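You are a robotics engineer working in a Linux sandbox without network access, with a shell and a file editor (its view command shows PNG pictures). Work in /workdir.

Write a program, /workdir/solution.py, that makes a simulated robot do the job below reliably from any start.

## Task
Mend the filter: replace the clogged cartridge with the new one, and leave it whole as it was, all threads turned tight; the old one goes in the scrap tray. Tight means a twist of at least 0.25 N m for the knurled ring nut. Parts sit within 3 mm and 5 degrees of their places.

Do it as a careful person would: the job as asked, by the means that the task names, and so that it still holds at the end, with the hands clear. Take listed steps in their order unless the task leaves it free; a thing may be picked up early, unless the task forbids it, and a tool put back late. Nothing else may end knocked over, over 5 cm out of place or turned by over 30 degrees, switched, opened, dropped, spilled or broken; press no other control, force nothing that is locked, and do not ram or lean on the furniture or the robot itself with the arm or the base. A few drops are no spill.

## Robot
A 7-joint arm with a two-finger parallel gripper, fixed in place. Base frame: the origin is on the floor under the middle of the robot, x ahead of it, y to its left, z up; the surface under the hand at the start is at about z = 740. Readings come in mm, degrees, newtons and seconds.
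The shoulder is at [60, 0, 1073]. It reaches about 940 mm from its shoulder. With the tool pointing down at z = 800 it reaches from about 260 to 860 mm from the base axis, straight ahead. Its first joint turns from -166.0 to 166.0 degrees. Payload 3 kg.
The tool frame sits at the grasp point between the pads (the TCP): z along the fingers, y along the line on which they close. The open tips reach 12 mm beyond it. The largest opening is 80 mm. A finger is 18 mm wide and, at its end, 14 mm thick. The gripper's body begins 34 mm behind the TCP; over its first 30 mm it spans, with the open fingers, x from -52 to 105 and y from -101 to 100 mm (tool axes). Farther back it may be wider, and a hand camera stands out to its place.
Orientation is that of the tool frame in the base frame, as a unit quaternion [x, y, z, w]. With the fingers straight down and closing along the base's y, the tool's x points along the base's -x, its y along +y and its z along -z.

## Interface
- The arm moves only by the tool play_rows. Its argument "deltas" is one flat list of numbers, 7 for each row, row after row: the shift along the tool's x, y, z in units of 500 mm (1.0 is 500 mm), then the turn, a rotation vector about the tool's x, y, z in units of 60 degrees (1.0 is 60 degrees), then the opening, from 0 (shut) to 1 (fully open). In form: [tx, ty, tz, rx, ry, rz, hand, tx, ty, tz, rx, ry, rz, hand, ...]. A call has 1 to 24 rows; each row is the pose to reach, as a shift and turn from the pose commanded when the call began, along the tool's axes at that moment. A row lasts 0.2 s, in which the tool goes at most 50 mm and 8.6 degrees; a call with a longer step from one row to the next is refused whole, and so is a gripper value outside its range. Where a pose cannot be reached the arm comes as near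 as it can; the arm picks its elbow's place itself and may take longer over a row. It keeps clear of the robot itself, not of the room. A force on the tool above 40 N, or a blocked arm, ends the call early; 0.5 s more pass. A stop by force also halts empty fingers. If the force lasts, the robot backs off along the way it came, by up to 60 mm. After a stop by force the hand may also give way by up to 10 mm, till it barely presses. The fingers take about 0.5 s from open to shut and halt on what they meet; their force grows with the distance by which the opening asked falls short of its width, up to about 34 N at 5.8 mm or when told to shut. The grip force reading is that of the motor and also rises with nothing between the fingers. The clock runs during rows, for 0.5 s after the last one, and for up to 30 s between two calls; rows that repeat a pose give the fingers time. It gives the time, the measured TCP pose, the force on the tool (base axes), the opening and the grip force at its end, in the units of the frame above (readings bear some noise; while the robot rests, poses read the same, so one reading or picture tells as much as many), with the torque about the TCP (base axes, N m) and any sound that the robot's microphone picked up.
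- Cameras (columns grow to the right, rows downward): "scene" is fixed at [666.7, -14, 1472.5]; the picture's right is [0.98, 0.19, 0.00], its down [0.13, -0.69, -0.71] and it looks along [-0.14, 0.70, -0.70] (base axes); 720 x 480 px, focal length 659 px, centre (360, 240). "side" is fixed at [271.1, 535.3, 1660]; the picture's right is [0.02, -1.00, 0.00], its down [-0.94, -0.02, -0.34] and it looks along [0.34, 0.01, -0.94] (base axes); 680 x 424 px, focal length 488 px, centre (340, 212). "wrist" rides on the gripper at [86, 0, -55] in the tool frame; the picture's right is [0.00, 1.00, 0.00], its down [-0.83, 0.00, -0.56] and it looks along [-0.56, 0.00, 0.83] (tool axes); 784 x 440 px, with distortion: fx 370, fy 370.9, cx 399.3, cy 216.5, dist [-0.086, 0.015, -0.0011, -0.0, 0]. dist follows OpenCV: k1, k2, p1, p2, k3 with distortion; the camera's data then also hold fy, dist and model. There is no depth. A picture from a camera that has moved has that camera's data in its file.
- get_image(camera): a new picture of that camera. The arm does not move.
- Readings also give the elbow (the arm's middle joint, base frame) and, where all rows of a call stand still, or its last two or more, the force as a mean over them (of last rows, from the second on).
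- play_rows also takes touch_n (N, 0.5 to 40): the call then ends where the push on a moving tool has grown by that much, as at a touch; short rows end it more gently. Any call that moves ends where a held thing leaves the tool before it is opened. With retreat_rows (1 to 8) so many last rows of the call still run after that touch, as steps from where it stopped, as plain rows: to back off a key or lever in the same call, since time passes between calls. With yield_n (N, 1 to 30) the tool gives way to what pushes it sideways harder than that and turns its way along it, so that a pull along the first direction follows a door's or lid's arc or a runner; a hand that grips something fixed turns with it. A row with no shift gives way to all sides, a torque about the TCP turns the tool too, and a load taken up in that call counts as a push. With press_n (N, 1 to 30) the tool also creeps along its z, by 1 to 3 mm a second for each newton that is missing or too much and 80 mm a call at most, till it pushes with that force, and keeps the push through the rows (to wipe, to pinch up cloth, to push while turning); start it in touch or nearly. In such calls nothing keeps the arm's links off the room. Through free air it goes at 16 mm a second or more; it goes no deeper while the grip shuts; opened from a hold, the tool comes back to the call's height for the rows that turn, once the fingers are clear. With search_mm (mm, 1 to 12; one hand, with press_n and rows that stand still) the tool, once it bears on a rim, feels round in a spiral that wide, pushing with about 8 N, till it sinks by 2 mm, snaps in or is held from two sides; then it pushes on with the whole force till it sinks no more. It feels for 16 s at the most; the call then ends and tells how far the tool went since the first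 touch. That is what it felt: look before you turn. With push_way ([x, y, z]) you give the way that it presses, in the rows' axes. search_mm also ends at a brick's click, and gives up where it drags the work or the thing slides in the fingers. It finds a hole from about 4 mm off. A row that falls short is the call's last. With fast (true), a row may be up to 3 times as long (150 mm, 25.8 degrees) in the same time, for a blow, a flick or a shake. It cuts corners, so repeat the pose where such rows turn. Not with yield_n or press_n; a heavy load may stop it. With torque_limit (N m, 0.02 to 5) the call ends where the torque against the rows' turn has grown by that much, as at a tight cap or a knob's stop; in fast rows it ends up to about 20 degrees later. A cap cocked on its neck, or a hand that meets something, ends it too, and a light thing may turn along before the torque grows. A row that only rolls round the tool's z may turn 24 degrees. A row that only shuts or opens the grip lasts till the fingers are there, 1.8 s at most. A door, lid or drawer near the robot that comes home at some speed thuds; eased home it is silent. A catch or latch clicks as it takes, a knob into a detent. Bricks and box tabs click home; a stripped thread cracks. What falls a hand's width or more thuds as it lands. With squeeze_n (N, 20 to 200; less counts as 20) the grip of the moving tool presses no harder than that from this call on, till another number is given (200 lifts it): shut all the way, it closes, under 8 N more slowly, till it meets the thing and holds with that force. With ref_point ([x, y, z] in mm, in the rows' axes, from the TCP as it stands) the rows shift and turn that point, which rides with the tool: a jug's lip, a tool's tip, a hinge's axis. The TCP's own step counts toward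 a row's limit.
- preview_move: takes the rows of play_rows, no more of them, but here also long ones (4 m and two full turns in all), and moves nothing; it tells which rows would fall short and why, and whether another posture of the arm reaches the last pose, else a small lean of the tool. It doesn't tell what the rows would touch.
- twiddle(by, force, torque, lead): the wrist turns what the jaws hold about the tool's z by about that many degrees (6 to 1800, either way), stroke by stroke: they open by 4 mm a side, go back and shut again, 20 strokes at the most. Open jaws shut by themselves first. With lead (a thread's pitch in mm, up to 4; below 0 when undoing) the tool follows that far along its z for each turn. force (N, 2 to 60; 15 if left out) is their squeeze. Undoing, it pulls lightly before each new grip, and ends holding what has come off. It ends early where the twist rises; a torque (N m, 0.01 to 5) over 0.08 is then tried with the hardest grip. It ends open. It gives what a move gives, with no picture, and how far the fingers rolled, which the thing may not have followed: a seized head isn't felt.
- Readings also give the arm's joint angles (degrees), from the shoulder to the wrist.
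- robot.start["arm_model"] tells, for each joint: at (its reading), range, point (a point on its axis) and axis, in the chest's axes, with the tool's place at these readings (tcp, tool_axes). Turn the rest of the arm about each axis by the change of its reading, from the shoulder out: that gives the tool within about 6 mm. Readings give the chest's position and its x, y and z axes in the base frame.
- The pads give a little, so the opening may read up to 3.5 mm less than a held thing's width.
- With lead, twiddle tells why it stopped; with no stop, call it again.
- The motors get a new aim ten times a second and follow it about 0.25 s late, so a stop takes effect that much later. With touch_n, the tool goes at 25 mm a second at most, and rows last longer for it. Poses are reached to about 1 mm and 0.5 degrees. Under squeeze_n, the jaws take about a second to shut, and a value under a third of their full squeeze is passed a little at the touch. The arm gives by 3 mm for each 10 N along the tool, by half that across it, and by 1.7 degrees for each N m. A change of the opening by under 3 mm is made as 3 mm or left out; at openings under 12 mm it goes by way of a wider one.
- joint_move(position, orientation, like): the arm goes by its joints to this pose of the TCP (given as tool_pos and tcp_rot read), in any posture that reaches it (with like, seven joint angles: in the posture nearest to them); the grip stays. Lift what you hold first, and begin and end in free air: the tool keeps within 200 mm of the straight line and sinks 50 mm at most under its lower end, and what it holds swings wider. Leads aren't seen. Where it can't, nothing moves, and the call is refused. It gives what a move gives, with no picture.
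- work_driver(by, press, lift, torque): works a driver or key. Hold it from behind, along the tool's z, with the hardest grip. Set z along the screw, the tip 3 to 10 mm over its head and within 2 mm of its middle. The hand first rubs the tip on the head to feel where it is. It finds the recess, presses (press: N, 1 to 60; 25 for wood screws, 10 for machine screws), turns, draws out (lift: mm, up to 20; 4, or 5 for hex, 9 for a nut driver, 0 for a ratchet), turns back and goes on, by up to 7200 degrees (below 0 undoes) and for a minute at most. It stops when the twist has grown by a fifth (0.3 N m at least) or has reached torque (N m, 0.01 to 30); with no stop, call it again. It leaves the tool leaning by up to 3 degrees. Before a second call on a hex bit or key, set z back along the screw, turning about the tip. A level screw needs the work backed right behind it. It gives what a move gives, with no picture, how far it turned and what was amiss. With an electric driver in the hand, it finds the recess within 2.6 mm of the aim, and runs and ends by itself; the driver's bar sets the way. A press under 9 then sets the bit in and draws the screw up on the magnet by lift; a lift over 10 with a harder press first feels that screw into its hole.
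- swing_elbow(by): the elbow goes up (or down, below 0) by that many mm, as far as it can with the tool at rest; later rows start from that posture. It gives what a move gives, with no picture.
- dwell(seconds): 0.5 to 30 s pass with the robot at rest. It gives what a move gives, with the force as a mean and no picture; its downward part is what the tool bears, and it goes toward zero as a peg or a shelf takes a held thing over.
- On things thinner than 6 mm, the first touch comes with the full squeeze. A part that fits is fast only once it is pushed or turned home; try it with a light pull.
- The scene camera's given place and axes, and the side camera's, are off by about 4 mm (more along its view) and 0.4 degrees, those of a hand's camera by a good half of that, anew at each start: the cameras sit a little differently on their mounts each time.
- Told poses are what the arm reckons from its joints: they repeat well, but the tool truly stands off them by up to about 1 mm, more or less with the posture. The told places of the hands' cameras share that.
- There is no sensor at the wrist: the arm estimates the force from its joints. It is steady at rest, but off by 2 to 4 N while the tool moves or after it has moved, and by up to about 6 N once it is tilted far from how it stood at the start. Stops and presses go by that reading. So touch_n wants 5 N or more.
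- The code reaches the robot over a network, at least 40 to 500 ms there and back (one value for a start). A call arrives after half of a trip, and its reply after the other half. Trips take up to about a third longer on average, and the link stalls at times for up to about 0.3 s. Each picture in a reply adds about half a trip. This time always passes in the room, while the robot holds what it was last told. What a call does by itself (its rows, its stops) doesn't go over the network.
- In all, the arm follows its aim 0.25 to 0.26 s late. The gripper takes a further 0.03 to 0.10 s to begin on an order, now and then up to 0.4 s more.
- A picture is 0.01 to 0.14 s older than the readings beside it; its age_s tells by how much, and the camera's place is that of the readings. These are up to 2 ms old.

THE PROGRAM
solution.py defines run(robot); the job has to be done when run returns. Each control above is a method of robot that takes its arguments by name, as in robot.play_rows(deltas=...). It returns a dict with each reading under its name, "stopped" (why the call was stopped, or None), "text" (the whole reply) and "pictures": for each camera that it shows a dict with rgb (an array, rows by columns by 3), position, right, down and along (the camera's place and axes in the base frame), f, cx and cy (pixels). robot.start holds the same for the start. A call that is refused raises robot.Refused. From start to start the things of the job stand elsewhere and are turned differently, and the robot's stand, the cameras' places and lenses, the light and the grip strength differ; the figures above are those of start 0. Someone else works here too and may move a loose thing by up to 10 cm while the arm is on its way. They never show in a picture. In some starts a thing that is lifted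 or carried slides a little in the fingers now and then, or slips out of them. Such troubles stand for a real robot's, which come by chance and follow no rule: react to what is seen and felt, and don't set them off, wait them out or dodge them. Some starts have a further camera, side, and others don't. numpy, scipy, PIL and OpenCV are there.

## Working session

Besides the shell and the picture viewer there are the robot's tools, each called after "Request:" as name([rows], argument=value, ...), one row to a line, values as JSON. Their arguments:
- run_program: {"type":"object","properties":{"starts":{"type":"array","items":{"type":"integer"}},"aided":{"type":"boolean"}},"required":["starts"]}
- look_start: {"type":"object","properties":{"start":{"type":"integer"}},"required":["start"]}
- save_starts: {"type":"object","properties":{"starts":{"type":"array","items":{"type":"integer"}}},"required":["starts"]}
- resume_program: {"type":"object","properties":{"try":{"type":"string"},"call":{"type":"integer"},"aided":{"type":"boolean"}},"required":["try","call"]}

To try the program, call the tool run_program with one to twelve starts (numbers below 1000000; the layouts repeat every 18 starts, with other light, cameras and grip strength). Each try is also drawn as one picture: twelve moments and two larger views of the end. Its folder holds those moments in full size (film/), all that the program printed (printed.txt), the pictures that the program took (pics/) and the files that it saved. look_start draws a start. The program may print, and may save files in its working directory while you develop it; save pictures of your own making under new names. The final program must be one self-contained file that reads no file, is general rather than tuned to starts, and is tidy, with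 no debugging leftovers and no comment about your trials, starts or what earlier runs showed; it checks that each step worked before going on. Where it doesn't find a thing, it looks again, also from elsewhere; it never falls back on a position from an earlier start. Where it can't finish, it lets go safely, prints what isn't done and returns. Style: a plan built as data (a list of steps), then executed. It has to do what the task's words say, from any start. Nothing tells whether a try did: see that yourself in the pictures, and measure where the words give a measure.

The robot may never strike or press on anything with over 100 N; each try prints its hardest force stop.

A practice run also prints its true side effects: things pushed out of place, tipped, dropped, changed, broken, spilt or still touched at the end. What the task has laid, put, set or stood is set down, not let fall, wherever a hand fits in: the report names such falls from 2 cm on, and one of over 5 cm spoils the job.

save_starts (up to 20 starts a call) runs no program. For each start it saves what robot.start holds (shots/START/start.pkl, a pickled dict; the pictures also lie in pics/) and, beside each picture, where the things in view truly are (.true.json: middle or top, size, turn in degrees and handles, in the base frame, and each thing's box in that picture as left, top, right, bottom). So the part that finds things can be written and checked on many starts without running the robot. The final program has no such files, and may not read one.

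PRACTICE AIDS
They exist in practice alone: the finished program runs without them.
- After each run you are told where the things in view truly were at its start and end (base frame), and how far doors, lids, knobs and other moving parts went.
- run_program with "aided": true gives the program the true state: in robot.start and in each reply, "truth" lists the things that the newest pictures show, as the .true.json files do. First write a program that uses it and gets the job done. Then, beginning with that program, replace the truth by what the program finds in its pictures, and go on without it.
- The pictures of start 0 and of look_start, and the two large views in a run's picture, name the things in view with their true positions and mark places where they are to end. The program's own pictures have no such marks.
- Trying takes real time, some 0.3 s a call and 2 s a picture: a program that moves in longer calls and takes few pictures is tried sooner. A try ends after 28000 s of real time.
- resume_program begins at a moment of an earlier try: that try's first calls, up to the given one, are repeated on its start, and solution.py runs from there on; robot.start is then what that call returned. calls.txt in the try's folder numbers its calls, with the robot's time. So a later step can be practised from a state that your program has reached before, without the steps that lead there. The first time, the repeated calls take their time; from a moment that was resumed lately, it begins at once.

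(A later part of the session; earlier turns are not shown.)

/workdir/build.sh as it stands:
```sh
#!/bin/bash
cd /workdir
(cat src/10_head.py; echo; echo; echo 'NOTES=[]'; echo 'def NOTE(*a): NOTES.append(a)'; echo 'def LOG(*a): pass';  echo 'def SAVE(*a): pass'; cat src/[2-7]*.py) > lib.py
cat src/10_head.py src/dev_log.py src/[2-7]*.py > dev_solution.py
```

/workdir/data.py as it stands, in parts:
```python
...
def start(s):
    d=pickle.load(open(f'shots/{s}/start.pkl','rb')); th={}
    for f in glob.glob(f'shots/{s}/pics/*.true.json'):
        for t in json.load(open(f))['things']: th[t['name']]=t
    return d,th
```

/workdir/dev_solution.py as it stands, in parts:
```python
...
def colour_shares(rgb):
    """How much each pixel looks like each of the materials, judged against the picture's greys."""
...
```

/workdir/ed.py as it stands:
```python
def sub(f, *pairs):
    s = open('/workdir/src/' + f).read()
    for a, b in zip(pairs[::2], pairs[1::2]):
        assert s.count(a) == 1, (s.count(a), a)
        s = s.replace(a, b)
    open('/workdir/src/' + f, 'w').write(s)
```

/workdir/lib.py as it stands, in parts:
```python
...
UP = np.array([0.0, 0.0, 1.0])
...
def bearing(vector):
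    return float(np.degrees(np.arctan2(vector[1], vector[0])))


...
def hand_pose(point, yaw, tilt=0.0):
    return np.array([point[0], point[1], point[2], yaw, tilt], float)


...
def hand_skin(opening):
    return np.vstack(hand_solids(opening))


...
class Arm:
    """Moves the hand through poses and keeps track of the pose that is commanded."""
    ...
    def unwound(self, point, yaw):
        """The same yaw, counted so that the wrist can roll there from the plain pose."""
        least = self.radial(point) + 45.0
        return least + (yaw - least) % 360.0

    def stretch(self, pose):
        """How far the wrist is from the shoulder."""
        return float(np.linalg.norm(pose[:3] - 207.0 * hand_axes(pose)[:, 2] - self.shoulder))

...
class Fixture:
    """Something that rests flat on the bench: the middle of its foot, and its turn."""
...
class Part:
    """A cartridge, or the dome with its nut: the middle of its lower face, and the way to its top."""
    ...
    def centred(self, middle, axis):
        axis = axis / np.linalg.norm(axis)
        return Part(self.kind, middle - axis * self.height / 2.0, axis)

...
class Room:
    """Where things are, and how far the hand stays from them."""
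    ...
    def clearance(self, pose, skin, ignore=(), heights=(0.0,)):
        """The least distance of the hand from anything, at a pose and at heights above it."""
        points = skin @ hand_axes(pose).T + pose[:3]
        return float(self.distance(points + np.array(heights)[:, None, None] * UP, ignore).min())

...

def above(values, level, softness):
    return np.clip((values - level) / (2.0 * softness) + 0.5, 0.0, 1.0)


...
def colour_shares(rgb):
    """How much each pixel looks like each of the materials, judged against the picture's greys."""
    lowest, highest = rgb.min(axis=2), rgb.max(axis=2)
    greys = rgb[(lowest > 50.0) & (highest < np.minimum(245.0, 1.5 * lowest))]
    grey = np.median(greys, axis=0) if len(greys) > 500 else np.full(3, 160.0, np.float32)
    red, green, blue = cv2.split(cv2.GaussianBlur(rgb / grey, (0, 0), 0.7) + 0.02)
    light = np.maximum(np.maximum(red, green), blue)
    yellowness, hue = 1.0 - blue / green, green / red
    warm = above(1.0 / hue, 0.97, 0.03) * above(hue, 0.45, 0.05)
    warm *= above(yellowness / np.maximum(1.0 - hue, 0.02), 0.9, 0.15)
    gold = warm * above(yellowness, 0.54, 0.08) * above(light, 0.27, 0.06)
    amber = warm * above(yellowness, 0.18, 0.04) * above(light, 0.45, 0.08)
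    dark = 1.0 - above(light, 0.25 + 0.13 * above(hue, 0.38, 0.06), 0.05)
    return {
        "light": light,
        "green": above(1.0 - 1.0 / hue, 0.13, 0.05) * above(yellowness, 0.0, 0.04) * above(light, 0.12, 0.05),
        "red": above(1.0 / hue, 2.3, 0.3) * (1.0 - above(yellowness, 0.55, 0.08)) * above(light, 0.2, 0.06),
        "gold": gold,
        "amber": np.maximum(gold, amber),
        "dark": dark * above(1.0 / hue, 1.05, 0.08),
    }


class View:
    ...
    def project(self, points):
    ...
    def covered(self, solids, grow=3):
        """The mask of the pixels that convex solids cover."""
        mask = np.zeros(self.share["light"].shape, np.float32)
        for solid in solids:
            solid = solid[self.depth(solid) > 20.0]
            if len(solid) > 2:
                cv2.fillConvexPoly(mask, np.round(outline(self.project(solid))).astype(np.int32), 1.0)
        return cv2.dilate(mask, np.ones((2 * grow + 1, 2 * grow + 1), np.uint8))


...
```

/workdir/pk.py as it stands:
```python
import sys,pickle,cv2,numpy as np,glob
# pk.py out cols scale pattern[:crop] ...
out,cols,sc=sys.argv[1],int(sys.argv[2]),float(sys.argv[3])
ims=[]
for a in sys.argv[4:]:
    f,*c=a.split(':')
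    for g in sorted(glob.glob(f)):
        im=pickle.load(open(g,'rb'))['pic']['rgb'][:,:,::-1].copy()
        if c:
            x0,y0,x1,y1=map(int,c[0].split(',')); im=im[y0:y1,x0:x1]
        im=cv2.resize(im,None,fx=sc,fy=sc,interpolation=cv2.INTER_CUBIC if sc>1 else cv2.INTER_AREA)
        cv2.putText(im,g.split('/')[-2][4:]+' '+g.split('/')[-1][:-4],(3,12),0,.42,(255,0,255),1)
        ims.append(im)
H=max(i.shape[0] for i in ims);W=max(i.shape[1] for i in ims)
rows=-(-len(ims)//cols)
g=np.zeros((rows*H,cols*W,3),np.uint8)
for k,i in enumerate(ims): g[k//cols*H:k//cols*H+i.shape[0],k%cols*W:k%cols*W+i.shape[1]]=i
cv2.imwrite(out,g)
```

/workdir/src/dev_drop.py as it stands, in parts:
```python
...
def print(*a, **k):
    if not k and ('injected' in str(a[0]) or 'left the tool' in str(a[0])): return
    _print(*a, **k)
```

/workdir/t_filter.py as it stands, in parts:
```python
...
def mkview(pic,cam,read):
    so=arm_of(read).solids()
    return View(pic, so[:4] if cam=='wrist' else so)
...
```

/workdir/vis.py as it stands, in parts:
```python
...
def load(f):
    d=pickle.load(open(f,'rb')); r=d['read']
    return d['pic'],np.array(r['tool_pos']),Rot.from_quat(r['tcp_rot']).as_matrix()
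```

```bash
cd /workdir; ./build.sh; cat > t_402.py <<'E'
import pickle,glob,numpy as np,lib,cv2,sys
from lib import *
from t_filter import mkview
ims=[]
for n in (67,68):
    d=pickle.load(open(glob.glob(f'runs/031_start402/p{n:03d}_*.pkl')[0],'rb')); v=mkview(d['pic'],d['cam'],d['read'])
    rgb=d['pic']['rgb']
    c=v.project(np.array([[246.,-577,755]]))[0].astype(int)
    sl=(slice(max(c[1]-90,0),c[1]+90),slice(max(c[0]-110,0),c[0]+110))
    f=rgb.astype(np.float32)
    lowest, highest = f.min(axis=2), f.max(axis=2)
    greys = f[(lowest > 50.0) & (highest < np.minimum(245.0, 1.5 * lowest))]
    print(n,c,len(greys),np.median(greys,axis=0))
    for dy in range(-30,31,10): print([tuple(rgb[c[1]+dy,c[0]+dx]) for dx in (-30,0,30)])
    g=(v.share['gold'][sl]*255).astype(np.uint8)
    a=(v.share['amber'][sl]*255).astype(np.uint8)
    ims.append(np.hstack([rgb[sl][:,:,::-1],cv2.cvtColor(g,cv2.COLOR_GRAY2BGR),cv2.cvtColor(a,cv2.COLOR_GRAY2BGR)]))
cv2.imwrite('v/t.png',cv2.resize(np.vstack(ims),None,fx=2,fy=2))
E
python3 t_402.py | sed 's/np.uint8//g'
```

```text
67 [393 176] 262068 [221. 198. 168.]
[((253), (254), (66)), ((255), (252), (68)), ((246), (203), (64))]
[((254), (255), (79)), ((255), (254), (74)), ((255), (253), (69))]
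[((255), (255), (67)), ((255), (255), (68)), ((252), (252), (69))]
[((253), (246), (54)), ((254), (247), (55)), ((254), (255), (65))]
[((255), (248), (60)), ((255), (249), (60)), ((254), (253), (65))]
[((255), (240), (55)), ((254), (247), (56)), ((255), (255), (65))]
[((92), (78), (63)), ((87), (71), (49)), ((99), (73), (31))]
68 [396 169] 291221 [210. 189. 160.]
[((144), (85), (9)), ((250), (226), (48)), ((253), (247), (68))]
[((81), (42), (1)), ((253), (218), (47)), ((255), (255), (75))]
[((28), (13), (0)), ((252), (210), (43)), ((252), (254), (71))]
[((43), (33), (19)), ((252), (200), (37)), ((255), (255), (72))]
[((52), (42), (30)), ((255), (205), (42)), ((255), (253), (67))]
[((57), (45), (30)), ((253), (206), (40)), ((253), (248), (63))]
[((68), (57), (40)), ((255), (218), (50)), ((255), (250), (65))]
```

View /workdir/v/t.png

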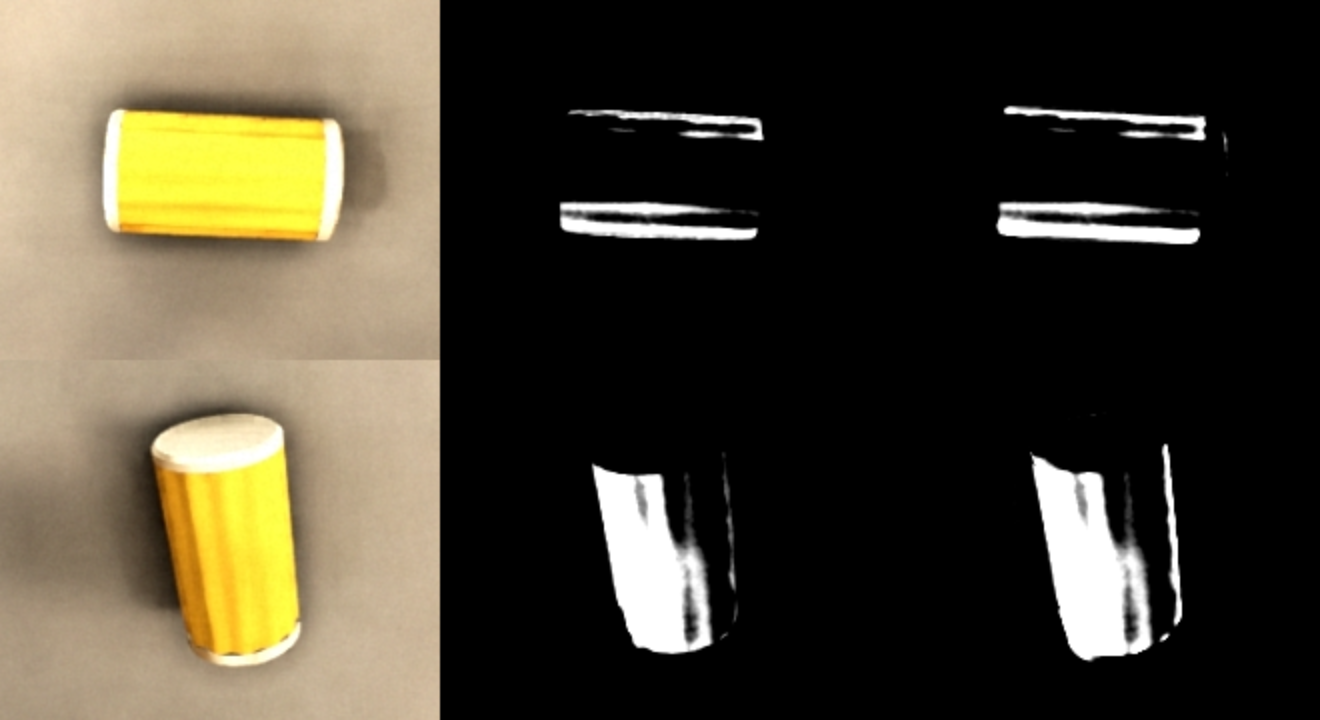

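```bash
cd /workdir; cat ed.py; python3 - <<'E'
from ed import sub
sub('40_view.py','''    red, green, blue = cv2.split(cv2.GaussianBlur(rgb / grey, (0, 0), 0.7) + 0.02)
''','''    red, green, blue = cv2.split(cv2.GaussianBlur(rgb / grey, (0, 0), 0.7) + 0.02)
    red = np.where(rgb[..., 0] > OVEREXPOSED, np.maximum(red, 1.05 * green), red)
''','''highest < np.minimum(245.0, 1.5 * lowest)''','''highest < np.minimum(OVEREXPOSED, 1.5 * lowest)''',
'''def above(values''','''OVEREXPOSED = 245.0


def above(values''')
E
cp lib.py lib_old.py; ./build.sh; python3 t_402.py >/dev/null; sed -n 1,12p src/40_view.py; cat src/dev_log.py; cat data.py
```

```text
def sub(f, *pairs):
    s = open('/workdir/src/' + f).read()
    for a, b in zip(pairs[::2], pairs[1::2]):
        assert s.count(a) == 1, (s.count(a), a)
        s = s.replace(a, b)
    open('/workdir/src/' + f, 'w').write(s)


# ---------------------------------------------------------------- pictures

OVEREXPOSED = 245.0


def above(values, level, softness):
    return np.clip((values - level) / (2.0 * softness) + 0.5, 0.0, 1.0)


def sample(image, pixels):


import pickle, os
_LOGF = open('log.txt', 'w')
def LOG(arm, what, pose, options):
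    r = arm.reading
    std = ('time','tool_pos','tcp_rot','wrist_force','ft_torque','width','grip_force','joint angles','elbow','chest position','chest axes',"joints allow a turn about the tool's z of",'mean force')
    extra = [l[:160] for l in r['text'].split('\n') if l.split(':')[0] not in std]
    T = {t['name']: t for t in r.get('truth') or []}
    tt = ' '.join('%s%s/%d/%d' % (k, [int(v) for v in T[n]['centre']], T[n]['yaw'], T[n]['tilt']) for k, n in (('N','new cartridge'),('O','clogged cartridge'),('D','filter dome'),('R','knurled ring nut'),('T','scrap tray')) if n in T)
    print('%.1f' % r['time'], what, np.round(pose, 1).tolist(), 'd', np.round(np.array(r['tool_pos']) - pose[:3], 1).tolist(), 'F', r['wrist_force'], 'T', r['ft_torque'], 'w', r['width'], 'g', r['grip_force'], 'q', [int(v) for v in r['joint angles']], options or '', tt, extra or '', file=_LOGF, flush=True)
def NOTE(*a):
    print('#', *a, file=_LOGF, flush=True)
    if a[0] in ('travel stopped','via'): print(*a)
_N = [0]
def SAVE(arm, reply, cam, tag):
    _N[0] += 1
    pickle.dump({'pic': reply['pictures'][cam], 'read': {k: v for k, v in arm.reading.items() if k != 'pictures'}, 'truth': reply.get('truth'), 'cam': cam}, open('p%03d_%s_%s.pkl' % (_N[0], tag, cam), 'wb'))
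    print('# picture', _N[0], tag, cam, file=_LOGF, flush=True)
def CAMERAS(robot):
    return list(robot.start['pictures']) if len(robot.start.get('pictures') or []) > 1 else ['wrist', 'scene', 'side']
import pickle,json,glob,numpy as np
def start(s):
    d=pickle.load(open(f'shots/{s}/start.pkl','rb')); th={}
    for f in glob.glob(f'shots/{s}/pics/*.true.json'):
        for t in json.load(open(f))['things']: th[t['name']]=t
    return d,th
```

View /workdir/v/t.png

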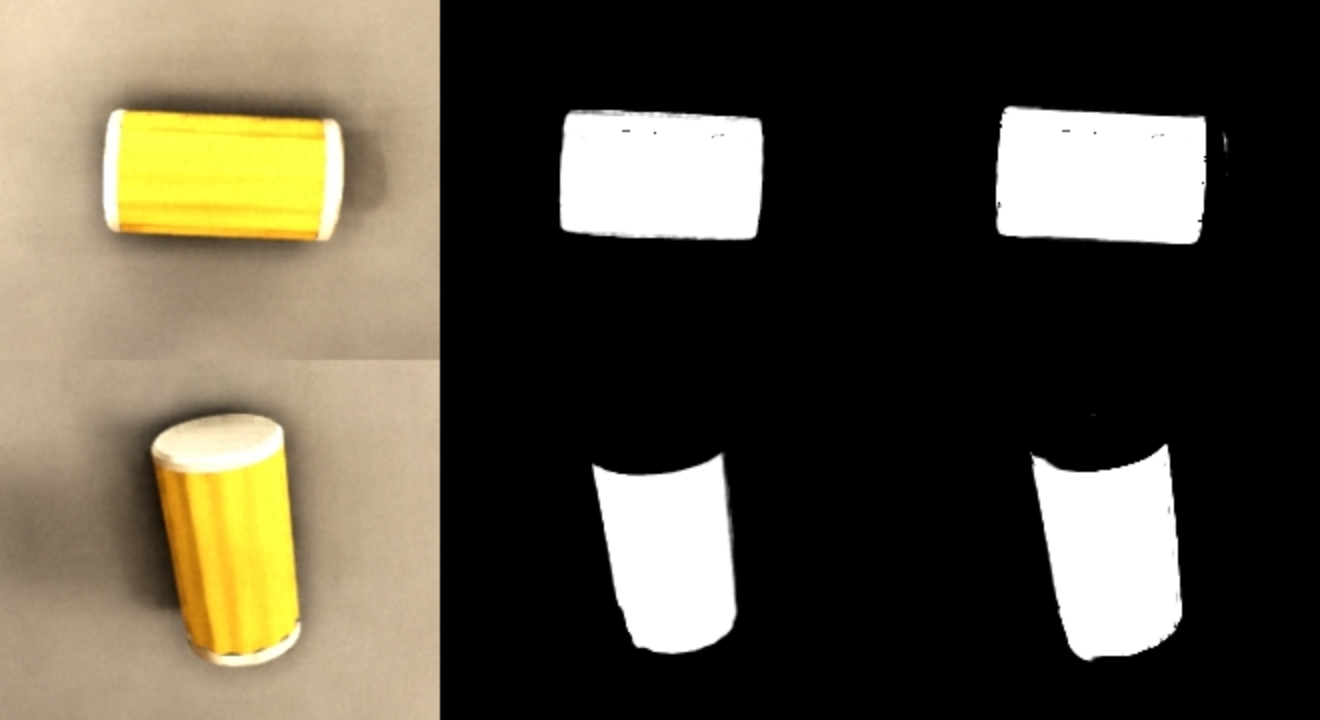

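```bash
cd /workdir; cat > t_diff.py <<'E'
import pickle,glob,numpy as np,lib,lib_old,cv2,random
from multiprocessing import Pool
cv2.setNumThreads(1)
fs=glob.glob('runs/02[2-7]_*/p*.pkl')+glob.glob('runs/03*/p*.pkl')
random.seed(1); random.shuffle(fs); fs=fs[:2500]
def f(g):
    rgb=pickle.load(open(g,'rb'))['pic']['rgb'].astype(np.float32)
    a,b=lib_old.colour_shares(rgb),lib.colour_shares(rgb)
    return g,{k:float(np.abs(a[k]-b[k]).sum()) for k in ('gold','amber','green','red','dark')}
with Pool(4) as p: R=p.map(f,fs,20)
rows=[]
for k in ('gold','amber','green'):
    R.sort(key=lambda r:-r[1][k]); print(k,[(g[5:-4],int(d[k])) for g,d in R[:8]], np.percentile([d[k] for g,d in R],[50,90,99]))
    seen=set(); row=[]
    for g,d in R:
        if g.split('/')[1] in seen: continue
        seen.add(g.split('/')[1])
        rgb=pickle.load(open(g,'rb'))['pic']['rgb']
        a,b=lib_old.colour_shares(rgb.astype(np.float32)),lib.colour_shares(rgb.astype(np.float32))
        im=rgb[:,:,::-1].copy(); im[np.abs(a[k]-b[k])>0.5]=(255,0,255)
        row.append(cv2.resize(im,(470,280)))
        if len(row)==4: break
    rows.append(np.hstack(row))
cv2.imwrite('v/t.png',np.vstack(rows))
E
time python3 t_diff.py
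```

```text
gold [('031_start402/p100_look_wrist', 5294), ('031_start402/p094_look_wrist', 5277), ('031_start402/p055_look_wrist', 4982), ('031_start402/p079_look_wrist', 4970), ('031_start402/p065_look_wrist', 4918), ('031_start402/p067_look_wrist', 4756), ('030_start402/p210_look_wrist', 4420), ('031_start402/p075_look_wrist', 4387)] [   0.            0.         2182.40640137]
amber [('030_start402/p210_look_wrist', 10658), ('030_start402/p195_look_wrist', 9861), ('030_start402/p181_look_wrist', 7529), ('030_start402/p239_look_wrist', 7054), ('030_start402/p146_look_wrist', 7014), ('030_start402/p168_look_wrist', 6790), ('030_start402/p082_look_wrist', 6533), ('030_start402/p141_look_wrist', 6222)] [   0.           20.59072437 3589.79888428]
green [('030_start402/p210_look_wrist', 1963), ('030_start402/p195_look_wrist', 1868), ('030_start402/p181_look_wrist', 1468), ('030_start402/p082_look_wrist', 1197), ('030_start402/p239_look_wrist', 1102), ('031_start402/p025_look_wrist', 1041), ('031_start402/p032_look_wrist', 1025), ('031_start402/p053_look_wrist', 1021)] [0.00000000e+00 5.19168341e-01 5.26586750e+02]
real	2m43.056s
user	4m51.772s
sys	0m20.786s
```

View /workdir/v/t.png

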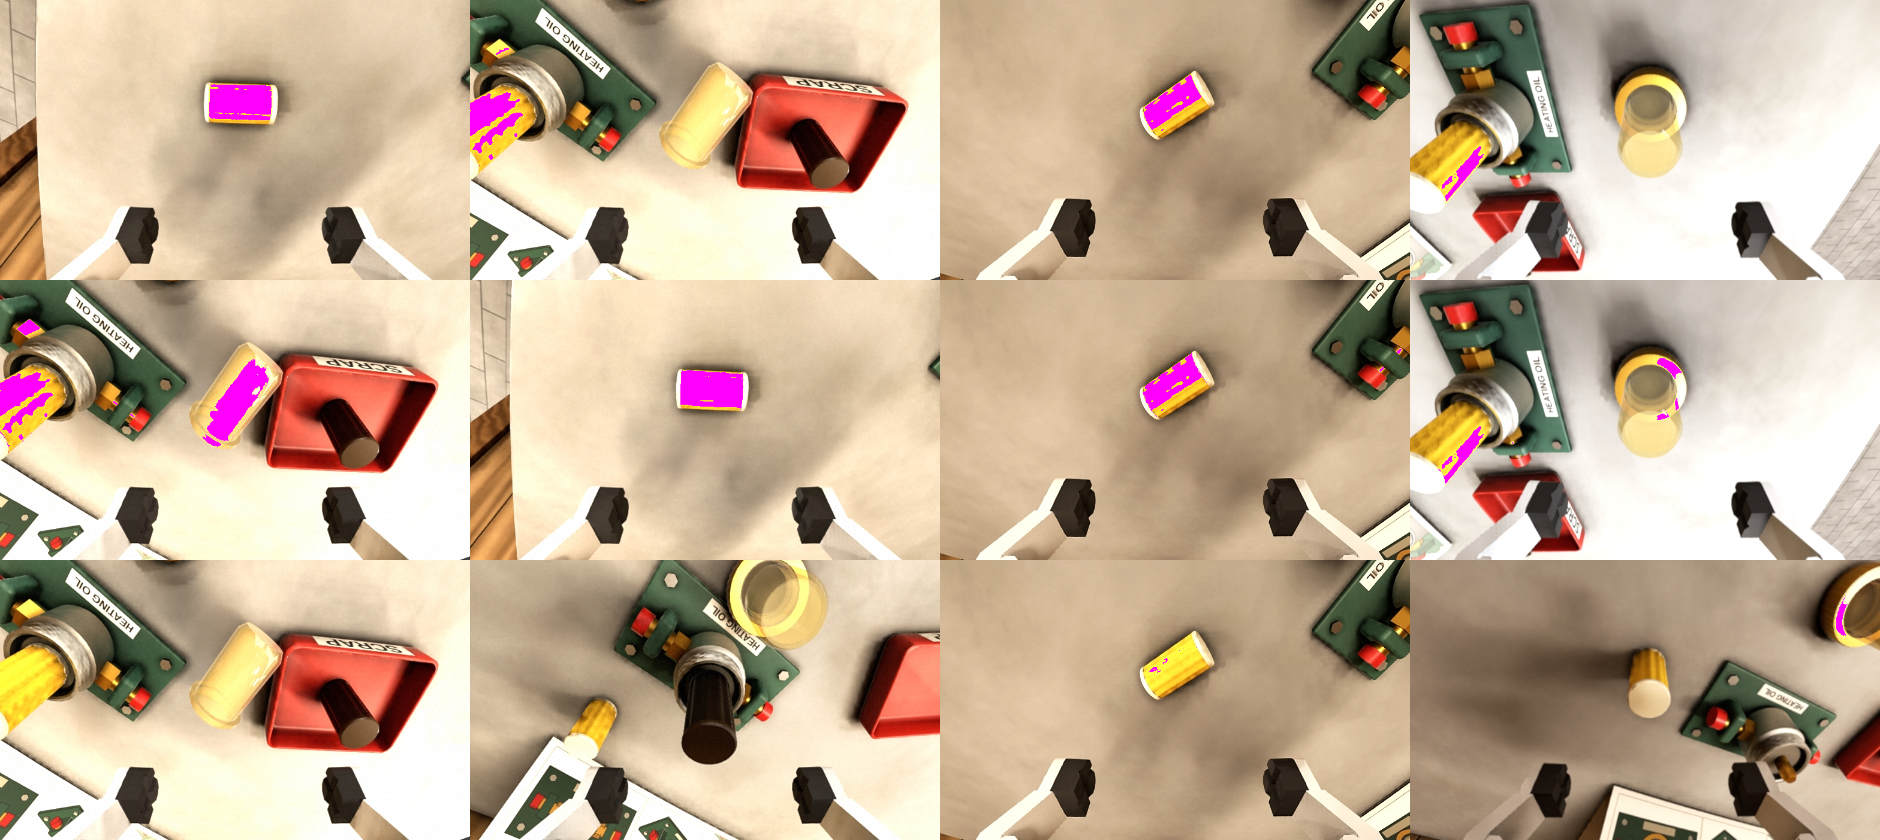

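```bash
cd /workdir; grep -nE "^# (step|trouble|DROP|take|aside|put|hole|finder leaning|still|lowered|SEARCHED|top|no way|felt)" runs/031_start415/log.txt | cut -c1-170 | sed -n 1,200p | tail -50; echo; grep -nE "^# (step|trouble|DROP|take|aside|put|hole|finder leaning|still|lowered|SEARCHED|top|no way|felt|refined|tray )" runs/031_start411/log.txt | cut -c1-170 | sed -n 1,70p
```

```text
80:# aside [509.8 -50.4 780.1 173.6   0. ]
83:# put new dz 4.0
87:# step undo the ring nut
290:# step set the dome and its nut aside
291:# take dome [639.7 -50.4 842.9 175.    0. ] 4.0 42.0
299:# aside [ 5.345e+02 -1.753e+02  7.933e+02  1.747e+02 -4.000e-01]
303:# DROP dome row 2 of 18 [619. -75. 935. 175.  -0.]
304:# trouble injected slip
306:# step set the dome and its nut aside
313:# finder leaning 0.69 [ 558.5 -128.5  788.9] [ 0.02 -0.07  1.  ]
319:# finder leaning 0.86 [ 557.7 -130.1  787. ] [ 0.04 -0.04  1.  ]
326:# step put the clogged cartridge in the scrap tray
332:# take old [639.7 -50.4 829.9 175.    0. ] 4.0 30.0
342:# DROP old row 2 of 4 [640. -50. 875. 175.   0.]
343:# trouble injected slip
345:# step put the clogged cartridge in the scrap tray
352:# finder leaning 1.21 [637.7 -49.4 823.4] [ 0.46 -0.26  0.85]
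365:# take old [639.7 -50.4 829.9 175.    0. ] 4.0 30.0
380:# put old dz -0.0
389:# finder leaning 1.42 [676.8 144.3 770.3] [-0.04  0.04  1.  ]
397:# step fit the new cartridge
404:# finder leaning 1.52 [508.5 -49.8 771.2] [-0.07  0.02  1.  ]
413:# still 0.71
427:# DROP new row 8 of 13 [592. -50. 875. 174.   0.]
428:# trouble injected slip
430:# step fit the new cartridge
437:# finder leaning 0.21 [672.7 -49.9 769.2] [-0.22  0.81  0.54]
448:# finder leaning 1.61 [356.3 -26.9 755.6] [ 0.99 -0.03 -0.12]
455:# no way [289. -23. 865. 177.   0.]
456:# trouble the arm has no way to a pose
460:# step fit the new cartridge
467:# finder leaning 1.58 [357.8 -26.8 755.3] [-1.    0.03  0.07]
474:# no way [288. -23. 865. 177.   0.]
475:# trouble the arm has no way to a pose
477:# step fit the new cartridge
484:# finder leaning 1.61 [355.2 -27.  756. ] [-0.99  0.02  0.16]
491:# no way [288. -23. 865. 177.   0.]
492:# trouble the arm has no way to a pose
495:# step fit the new cartridge
502:# finder leaning 1.60 [356.7 -27.  756. ] [ 0.99 -0.02 -0.1 ]
509:# no way [289. -23. 865. 177.   0.]
510:# trouble the arm has no way to a pose
513:# step fit the new cartridge
520:# finder leaning 1.61 [356.1 -27.  755.6] [ 0.99 -0.02 -0.14]
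527:# no way [288. -23. 865. 177.   0.]
528:# trouble the arm has no way to a pose
531:# step fit the new cartridge
538:# finder leaning 1.61 [356. -27. 756.] [-0.99  0.02  0.12]
545:# no way [289. -23. 865. 177.   0.]
546:# trouble the arm has no way to a pose

1:# step find the filter
12:# tray 2.91 [490. 680. 740.]
15:# step measure the filter
27:# refined [593.5 522.2 733. ] 315.0
44:# felt [594.   522.59 740.1 ]
46:# step find the new cartridge and the scrap tray
52:# tray 1.37 [495.  681.  740.1]
55:# step make room for the hand beside the filter
56:# step undo the ring nut
257:# step set the dome and its nut aside
258:# take dome [594.  522.6 843.1 224.4   0. ] 4.0 42.0
269:# DROP dome row 4 of 8 [594. 523. 906. 224.   0.]
270:# trouble injected slip
272:# step set the dome and its nut aside
279:# finder leaning 0.95 [594.3 526.2 836.1] [-0.02  0.12  0.99]
283:# tray 1.34 [495.  681.  740.1]
286:# take dome [594.  522.6 843.1 224.4   0. ] 4.0 42.0
294:# aside [ 5.022e+02  4.308e+02  7.934e+02  2.243e+02 -1.000e-01]
297:# put dome dz -0.2
306:# finder leaning 1.08 [503.6 431.9 782.4] [0.03 0.02 1.  ]
310:# tray 1.67 [495.  681.  740.1]
313:# step put the clogged cartridge in the scrap tray
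318:# tray 1.47 [495.  681.  740.1]
319:# take old [594.  522.6 830.1 194.4 -31. ] 4.0 30.0
330:# DROP old row 10 of 16 [526. 631. 845. 193. -31.]
331:# trouble injected slip
335:# step put the clogged cartridge in the scrap tray
342:# finder leaning 0.72 [662.6 550.  754. ] [ 0.73 -0.68  0.02]
348:# finder leaning 1.06 [660.8 547.1 755.1] [ 0.67 -0.72  0.19]
352:# tray 1.03 [495.  681.  740.1]
360:# tray 0.94 [495.  681.  740.1]
361:# take old [660.8 546.4 762.1 234.  -31. ] -4.0 55.0
364:# still 0.45
369:# trouble the fingers met something above the clogged cartridge
372:# step put the clogged cartridge in the scrap tray
379:# finder leaning 1.05 [663.9 546.4 753.6] [ 0.79 -0.62  0.  ]
383:# tray 1.6 [495.  681.  740.1]
391:# tray 1.37 [495.  681.  740.1]
392:# take old [661.3 546.4 762.1 235.  -31. ] -4.0 55.0
397:# trouble the fingers met something above the clogged cartridge
400:# step put the clogged cartridge in the scrap tray
407:# finder leaning 1.07 [663.7 546.4 753.2] [ 0.74 -0.67  0.05]
411:# tray 1.6 [495.  681.  740.1]
419:# tray 1.36 [495.  681.  740.1]
420:# take old [661.8 546.4 762.1 233.  -31. ] -4.0 55.0
425:# trouble the fingers met something above the clogged cartridge
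428:# step put the clogged cartridge in the scrap tray
435:# finder leaning 1.08 [662.8 546.9 753.6] [ 0.73 -0.68  0.12]
439:# tray 1.57 [495.  681.  740.1]
447:# tray 1.34 [495.  681.  740.1]
448:# take old [661.3 546.2 762.1 233.  -31. ] -4.0 55.0
453:# trouble the fingers met something above the clogged cartridge
456:# step put the clogged cartridge in the scrap tray
463:# finder leaning 1.04 [661.3 546.6 754.7] [-0.81  0.59 -0.02]
467:# tray 1.56 [495.  681.  740.1]
475:# tray 1.34 [495.  681.  740.1]
476:# take old [661.3 546.2 762.1 234.  -31. ] -4.0 55.0
481:# trouble the fingers met something above the clogged cartridge
484:# step put the clogged cartridge in the scrap tray
491:# finder leaning 1.05 [661.3 546.7 755.1] [-0.8  0.6  0. ]
495:# tray 1.54 [495.  681.  740.1]
503:# tray 1.32 [495.  681.  740.1]
504:# take old [661.3 546.7 762.1 233.  -31. ] -4.0 55.0
509:# trouble the fingers met something above the clogged cartridge
512:# step fit the new cartridge
519:# finder leaning 1.43 [688.4 401.6 767.6] [0.   0.02 1.  ]
523:# tray 1.72 [495.  681.  740.1]
528:# still 0.67
542:# DROP new row 1 of 14 [677. 417. 815. 213.  -0.]
543:# trouble injected slip
```

```bash
cd /workdir; cat t_grip.py; cat kin.py | head -60; python3 - <<'E'
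import data
d,th=data.start(0)
print(d['arm_model'])
E
```

```text
from lib import *
import time
class W(Worker):
    def __init__(s):
        s.room=Room(); s.room.filter=Fixture(np.array([594.,382,740]),-45.); s.room.tray=Fixture(np.array([426.,487,740]),-40.)
        a=s.arm=Arm.__new__(Arm); a.shoulder=np.array([60.,0,1073]); s.held=None
    def first_reachable(s,poses,h): return (poses[0],[1]) if poses else (None,None)
    def travel(s,*a): raise StopIteration
rng=np.random.default_rng(0)
from collections import Counter
for kind,others in (('old',{'dome':Part('dome',np.array([504.,289,740]))}),('new',{'dome':Part('dome',np.array([504.,289,740]))}),('dome',{'new':Part('new',np.array([594.,382,790]))})):
    C=Counter(); t=time.time()
    for i in range(150):
        w=W(); w.room.parts=dict(others)
        f=PartFinder([],kind,w.room)
        while True:
            x,y,_=w.room.filter.world([rng.uniform(-150,150),rng.uniform(-150,120),0]); p=f.lying(x,y,rng.uniform(0,360))
            if w.room.distance(p.skin(),('bench',)).min()>-3.5: break
        NOTES.clear()
        try: w.take(p,to_stand=kind!='old')
        except StopIteration:
            n=NOTES[-1]; h=p.in_hand(n[2][:3],hand_axes(n[2])); C[(n[3],n[4],bool(h.can_stand))]+=1
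        except Trouble: C['none']+=1; print(w.room.filter.local(p.middle).round(), round(bearing(p.axis)+45))
    print(kind,dict(C),(time.time()-t)/150)
import numpy as np, pickle
from scipy.spatial.transform import Rotation as Rot
from base import frame
def rodr(a,t):
    K=np.array([[0,-a[2],a[1]],[a[2],0,-a[0]],[-a[1],a[0],0]]); return np.eye(3)+np.sin(t)*K+(1-np.cos(t))*K@K
class Kin:
    def __init__(s,start):
        m=start['arm_model']; ch=np.array(start['chest position'])
        s.at=np.array(m['at']); s.rng=np.array(m['range']); s.pt=np.array(m['point'])+ch
        s.ax=np.array(m['axis']); s.ax/=np.linalg.norm(s.ax,axis=1)[:,None]
        s.tcp=np.array(m['tcp'])+ch; s.R=Rot.from_matrix(np.array(m['tool_axes']).T).as_matrix()
    def fk(s,q):
        R=np.eye(3); t=np.zeros(3); P=[];Ax=[]
        for i in range(7):
            P.append(R@s.pt[i]+t); Ax.append(R@s.ax[i])
            Q=rodr(s.ax[i],np.radians(q[i]-s.at[i]))
            t=t+R@(s.pt[i]-Q@s.pt[i]); R=R@Q
        return R@s.tcp+t,R@s.R,np.array(P),np.array(Ax)
    def ik(s,p,R,q,it=60,center=0.0):
        q=np.array(q,float); mid=s.rng.mean(1); half=(s.rng[:,1]-s.rng[:,0])/2
        for k in range(it):
            p0,R0,P,A=s.fk(q)
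            e=np.r_[(p-p0)/300,Rot.from_matrix(R@R0.T).as_rotvec()]
            if np.abs(e).max()<1e-4 and (center==0 or k>it//2): break
            J=np.vstack([np.cross(A,p0-P).T/300,A.T])
            Ji=J.T@np.linalg.inv(J@J.T+1e-4*np.eye(6))
            dq=Ji@e
            if center and k<it-10:
                u=(q-mid)/half; g=-u**7
                dq+=(np.eye(7)-Ji@J)@g*center
            dq*=min(1,0.3/np.abs(dq).max())
            q=np.clip(q+np.degrees(dq),s.rng[:,0],s.rng[:,1])
        return q,np.abs(e).max()
    def margin(s,q): return np.minimum(q-s.rng[:,0],s.rng[:,1]-q).min()
{'at': [50.5, -1.13, 0.05, 128.43, -0.01, 52.7, 50.57], 'range': [[-164.0, 164.0], [-99.0, 99.0], [-164.0, 164.0], [6.0, 174.0], [-164.0, 164.0], [-33.0, 179.0], [-209.0, 119.0]], 'point': [[60.0, 0.0, 0.0], [60.0, 0.0, 0.0], [56.0, -4.8, 315.9], [108.4, 58.9, 317.6], [334.3, 333.3, 150.5], [334.3, 333.3, 150.5], [390.2, 401.3, 43.5]], 'axis': [[0.0, 0.0, 1.0], [-0.7716, 0.6361, 0.0], [-0.0126, -0.0153, 0.9998], [-0.7722, 0.6354, 0.0], [0.5055, 0.6143, -0.6059], [-0.7722, 0.6354, -0.0001], [0.0001, -0.0001, -1.0]], 'slides': [False, False, False, False, False, False, False], 'tcp': [390.2, 401.3, -56.5], 'tool_axes': [[-1.0, 0.0003, -0.0001], [0.0003, 1.0, -0.0001], [0.0001, -0.0001, -1.0]]}
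```

```bash
cd /workdir; sed -n 361,371p runs/031_start411/log.txt | cut -c1-420; grep -E "^# leaflet" runs/031_start411/log.txt | head -5;  grep -nE "^# (step|trouble|DROP|take|aside|put|hole|finder leaning|still|lowered|SEARCHED|top|no way|felt|refined|leaflet)" runs/031_start413/log.txt | cut -c1-170 | sed -n 1,70p
```

```text
# take old [660.8 546.4 762.1 234.  -31. ] -4.0 55.0
605.1 play [660.8, 546.4, 832.1, 234.0, -31.0] d [0.5, 0.1, 0.1] F [-1.1, 1.4, -1.7] T [-0.14, -0.16, -0.15] w 80.0 g 0.1 q [30, 56, 13, 80, -7, 14, -11]  N[688, 402, 767]/-92/0 O[659, 547, 755]/54/90 D[502, 432, 777]/-46/0 R[502, 431, 749]/172/0 T[491, 680, 754]/-54/0 
# picture 37 look wrist
# still 0.45
# finder old 1 | 0.00 [594.  522.6 817.6] 0 | 0.40 [593.7 558.2 773.6] 0 | 0.45 [661.3 546.4 755.1] -36
606.9 play [661.0, 546.4, 832.2, 234.0, -31.0] d [0.2, 0.2, 0.0] F [-1.3, 1.5, -1.6] T [-0.18, -0.17, -0.17] w 80.0 g 0.1 q [30, 56, 13, 80, -7, 14, -11]  N[688, 402, 767]/-92/0 O[659, 547, 755]/54/90 D[502, 432, 777]/-46/0 R[502, 431, 749]/172/0 T[491, 680, 754]/-54/0 
608.0 play [660.8, 546.4, 807.1, 234.0, -31.0] d [-0.2, 0.0, -0.3] F [-0.1, -0.9, -1.3] T [0.13, 0.03, -0.01] w 80.0 g 0.2 q [31, 59, 13, 79, -8, 12, -11]  N[688, 402, 767]/-92/0 O[659, 547, 755]/54/90 D[502, 432, 777]/-46/0 R[502, 431, 749]/172/0 T[491, 680, 754]/-54/0 
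610.6 play [660.8, 546.4, 762.1, 234.0, -31.0] d [0.6, 0.0, 10.6] F [1.5, 1.1, -1.6] T [-0.16, 0.14, 0.06] w 80.0 g 0.1 q [31, 64, 12, 75, -8, 11, -11] {'touch_n': 8.0} N[688, 402, 767]/-92/0 O[659, 547, 755]/54/90 D[502, 432, 777]/-46/0 R[502, 431, 749]/172/0 T[491, 680, 754]/-54/0 ["stopped in row 2: the force on the tool changed by as much as was asked; the commanded pose now lies on the row's line, as far along a
# trouble the fingers met something above the clogged cartridge
614.4 play [661.4, 546.4, 865.1, 234.0, -30.8] d [-2.0, 0.0, -1.1] F [1.3, -0.5, -3.7] T [0.06, 0.1, -0.14] w 80.0 g 0.1 q [30, 52, 13, 82, -7, 15, -10]  N[688, 402, 767]/-92/0 O[659, 547, 755]/54/90 D[502, 432, 777]/-46/0 R[502, 431, 749]/172/0 T[491, 680, 754]/-54/0 
618.1 play [502.1, 430.7, 1050.1, 224.3, 0.0] d [-2.7, -0.7, -0.9] F [-0.4, -2.1, -0.7] T [0.34, 0.28, 0.06] w 80.0 g 0.0 q [34, 12, 10, 105, -2, 61, 1]  N[688, 402, 767]/-92/0 O[659, 547, 755]/54/90 D[502, 432, 777]/-46/0 R[502, 431, 749]/172/0 T[491, 680, 754]/-54/0 
# leaflet 2.22 [835.2 526.9 740. ]
# leaflet 1.13 [839.7 528.6 740.1]
# leaflet 0.92 [837.  529.5 740.1]
# leaflet 0.82 [838.3 529.1 740.1]
# leaflet 0.96 [839.  529.6 740.1]
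1:# step find the filter
13:# leaflet 2.77 [756.7 508.9 740. ]
15:# step measure the filter
27:# refined [628.8 345.8 737. ] 315.0
44:# felt [629.28 346.37 740.5 ]
46:# step find the new cartridge and the scrap tray
53:# leaflet 1.36 [756.1 509.6 740.5]
55:# step make room for the hand beside the filter
56:# step undo the ring nut
260:# step set the dome and its nut aside
261:# take dome [629.3 346.4 843.5 211.3   0. ] 4.0 42.0
271:# DROP dome row 4 of 8 [629. 346. 907. 211.   0.]
272:# trouble injected slip
274:# step set the dome and its nut aside
281:# finder leaning 1.10 [635.3 347.9 834.6] [0.19 0.02 0.98]
286:# leaflet 1.33 [756.  509.4 740.5]
288:# take dome [629.3 346.4 843.5 211.3   0. ] 4.0 42.0
296:# aside [ 5.376e+02  2.546e+02  7.935e+02  2.080e+02 -3.000e-01]
299:# put dome dz -1.8
308:# finder leaning 1.17 [540.3 257.2 781.6] [0.01 0.02 1.  ]
313:# leaflet 1.2 [755.3 509.2 740.5]
315:# step put the clogged cartridge in the scrap tray
321:# take old [629.3 346.4 830.5 211.3   0. ] 4.0 30.0
332:# DROP old row 12 of 18 [466. 435. 846. 216.  -0.]
333:# trouble injected slip
336:# step put the clogged cartridge in the scrap tray
343:# finder leaning 0.90 [603.4 580.4 760. ] [ 0.69  0.62 -0.37]
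349:# finder leaning 1.50 [591.3 587.8 755.1] [-1.   -0.09  0.02]
354:# leaflet 1.35 [754.5 509.4 740.5]
362:# trouble the hand cannot get at the clogged cartridge
366:# step put the clogged cartridge in the scrap tray
373:# finder leaning 1.49 [591.8 587.8 755.5] [1.   0.07 0.  ]
378:# leaflet 1.17 [754.1 509.8 740.5]
386:# trouble the hand cannot get at the clogged cartridge
389:# step put the clogged cartridge in the scrap tray
396:# finder leaning 1.51 [591.4 588.1 755.5] [ 1.    0.09 -0.02]
401:# leaflet 1.19 [754.6 510.1 740.5]
409:# trouble the hand cannot get at the clogged cartridge
411:# step put the clogged cartridge in the scrap tray
418:# finder leaning 1.49 [592.2 588.1 755.1] [1.   0.07 0.02]
423:# leaflet 1.19 [754.7 509.6 740.5]
431:# trouble the hand cannot get at the clogged cartridge
434:# step put the clogged cartridge in the scrap tray
441:# finder leaning 1.50 [591.5 587.9 755.5] [1.   0.07 0.  ]
446:# leaflet 1.18 [755.3 509.8 740.5]
454:# trouble the hand cannot get at the clogged cartridge
457:# step put the clogged cartridge in the scrap tray
464:# finder leaning 1.51 [591.3 588.  755.5] [-1.   -0.09  0.02]
469:# leaflet 1.18 [755.2 509.7 740.5]
477:# trouble the hand cannot get at the clogged cartridge
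479:# step fit the new cartridge
486:# finder leaning 1.57 [742.5 271.3 770.2] [-0.04 -0.03  1.  ]
491:# leaflet 1.29 [757.4 506.8 740.5]
495:# still 0.71
509:# DROP new row 2 of 13 [728. 282. 830. 202.   0.]
510:# trouble injected slip
513:# step fit the new cartridge
520:# finder leaning 1.55 [733.6 277.7 771.8] [-0.05 -0.04  1.  ]
525:# leaflet 1.18 [756.6 507.  740.5]
529:# still 0.74
544:# lowered new dz -0.2
552:# top new -0.3
553:# step put the dome and its nut back
560:# finder leaning 1.18 [540.3 257.1 780.9] [0. 0. 1.]
565:# leaflet 1.21 [755.5 509.5 740.5]
568:# still 0.52
582:# DROP dome row 10 of 15 [596. 313. 936. 208.  -0.]
583:# trouble injected slip
587:# step put the dome and its nut back
594:# finder leaning 0.32 [560.5 270.1 767.9] [1.   0.03 0.  ]
```

```bash
cd /workdir; cat > t_411.py <<'E'
from lib import *
import lib
class W(Worker):
    def __init__(s):
        s.room=Room(); a=s.arm=Arm.__new__(Arm); a.shoulder=np.array([60.,0,1073]); s.held=None; s.tried_grips=[]
def case(foot,leaf,p,ax,dome):
    w=W(); w.room.filter=Fixture(np.array(foot),315.); w.room.leaflet=Fixture(np.array(leaf),315.); w.room.parts={'dome':Part('dome',np.array(dome))}
    part=Part('old',np.zeros(3)).centred(np.array(p),np.array(ax))
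    out=[]
    for lift,flip,turn,tilt in product((3,7,11),(0,180),(0,25,-25,90,78,102),(0,12,25,47,-15,-31,-43)):
        pose=hand_pose(part.middle+lift*UP,w.arm.unwound(part.middle,bearing(part.axis)+flip+turn),tilt)
        op=min(80,(55 if turn>45 else 30)+24)
        gap=w.room.clearance(pose,hand_skin(op),('old',),(0,25,50,80))
        if w.arm.stretch(pose)<800: out.append((round(gap,1),lift,flip,turn,tilt,int(pose[3]),int(w.arm.stretch(pose))))
    for o in sorted(out,reverse=True)[:14]: print(o)
    print()
case([594,522.6,740.],[838,529,740.],[661,546.4,755],[.75,-.66,0],[502,432,740.])
case([629.3,346.4,740.],[755,509.5,740.],[591.5,588,755.5],[1,.07,0],[540,257,740.])
E
python3 t_411.py
```

```text
(8.2, 11, 180, 90, -15, 228, 766)
(5.8, 7, 180, 90, -15, 228, 767)
(3.1, 11, 180, 25, -15, 163, 792)
(3.1, 3, 180, 90, -15, 228, 767)
(1.4, 11, 180, 90, -31, 228, 718)
(0.6, 11, 0, 102, 12, 420, 778)
(-0.2, 11, 180, 102, -15, 240, 769)
(-0.6, 7, 180, 102, -15, 240, 769)
(-0.6, 7, 0, 102, 12, 420, 779)
(-0.6, 3, 180, 102, -15, 240, 770)
(-0.7, 7, 180, 90, -31, 228, 718)
(-0.9, 7, 180, 25, -15, 163, 793)
(-1.0, 11, 180, 78, -15, 216, 766)
(-1.0, 11, 0, 90, 12, 408, 776)

(14.5, 11, 180, 25, 0, 209, 798)
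(14.5, 11, 180, 0, 0, 184, 798)
(14.5, 11, 0, 0, 0, 364, 798)
(12.9, 11, 0, 78, 12, 442, 764)
(12.9, 11, 0, 25, 12, 389, 759)
(12.9, 11, 0, 0, 12, 364, 769)
(12.6, 11, 180, 78, -15, 262, 756)
(12.6, 11, 180, 25, -15, 209, 749)
(12.6, 11, 180, 0, -15, 184, 762)
(12.5, 11, 180, 78, 0, 262, 798)
(12.5, 11, 0, 78, 0, 442, 798)
(11.8, 11, 0, 78, 25, 442, 731)
(11.8, 11, 0, 25, 25, 389, 720)
(11.8, 11, 0, 0, 25, 364, 741)
```

```bash
cd /workdir; sed -n 349,362p runs/031_start413/log.txt | cut -c1-330; python3 pk.py v/t.png 2 0.9 'runs/031_start413/p03[45]*'
```

```text
# finder leaning 1.50 [591.3 587.8 755.1] [-1.   -0.09  0.02]
# picture 32 look scene
# picture 33 look side
# trayfit 0.81 0.81
# tray 0.81 [412.  464.  740.5]
# leaflet 1.35 [754.5 509.4 740.5]
# finder new 4 | -0.19 [630.4 346.5 818. ] 0 | 0.93 [742.8 270.3 768. ] 0 | 0.45 [745.2 261.6 755.5] 104
# finder dome 4 | -0.20 [636.5 343.6 827.5] 0 | 0.91 [539.2 256.1 777.5] 0 | 0.64 [532.7 265.6 766. ] 126
# picture 34 look wrist
# picture 35 look scene
# picture 36 look side
# trayfit 0.75 0.75
# tray 0.75 [412.  464.  740.5]
# trouble the hand cannot get at the clogged cartridge
```

View /workdir/v/t.png

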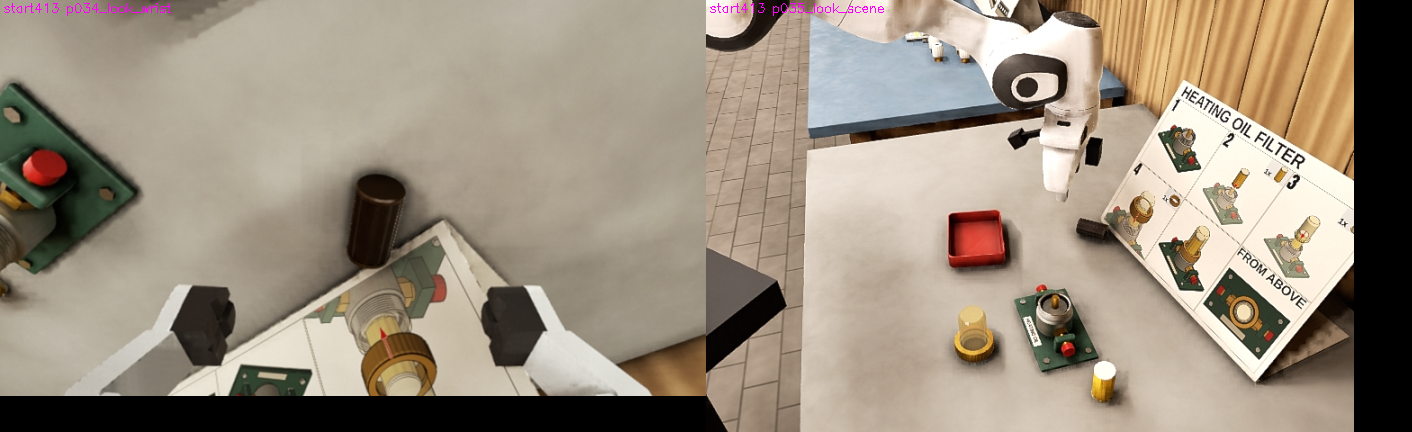

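```bash
cd /workdir; sed -i 's/def case(foot,leaf,p,ax,dome):/def case(foot,leaf,p,ax,dome,ly=315.):/; s/Fixture(np.array(leaf),315.)/Fixture(np.array(leaf),ly)/; s/\[540,257,740.\])/[540,257,740.],331.)/; s/<800/<785/' t_411.py; python3 t_411.py
```

```text
(8.2, 11, 180, 90, -15, 228, 766)
(5.8, 7, 180, 90, -15, 228, 767)
(3.1, 3, 180, 90, -15, 228, 767)
(1.4, 11, 180, 90, -31, 228, 718)
(0.6, 11, 0, 102, 12, 420, 778)
(-0.2, 11, 180, 102, -15, 240, 769)
(-0.6, 7, 180, 102, -15, 240, 769)
(-0.6, 7, 0, 102, 12, 420, 779)
(-0.6, 3, 180, 102, -15, 240, 770)
(-0.7, 7, 180, 90, -31, 228, 718)
(-1.0, 11, 180, 78, -15, 216, 766)
(-1.0, 11, 0, 90, 12, 408, 776)
(-1.0, 11, 0, 78, 12, 396, 776)
(-1.0, 7, 180, 78, -15, 216, 767)

(-12.1, 11, 0, 25, 47, 389, 671)
(-12.6, 11, 180, 25, -43, 209, 678)
(-13.8, 11, 180, 25, -31, 209, 704)
(-14.1, 11, 0, 78, 47, 442, 692)
(-14.1, 11, 0, 25, 25, 389, 720)
(-14.4, 11, 180, 25, -15, 209, 749)
(-14.4, 11, 0, 25, 12, 389, 759)
(-14.4, 7, 0, 25, 47, 389, 672)
(-14.6, 11, 180, 78, -43, 262, 697)
(-14.9, 7, 180, 25, -43, 209, 679)
(-15.7, 11, 180, 78, -31, 262, 718)
(-16.0, 11, 0, 78, 25, 442, 731)
(-16.1, 7, 180, 25, -31, 209, 705)
(-16.1, 7, 0, 25, 12, 389, 759)
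```

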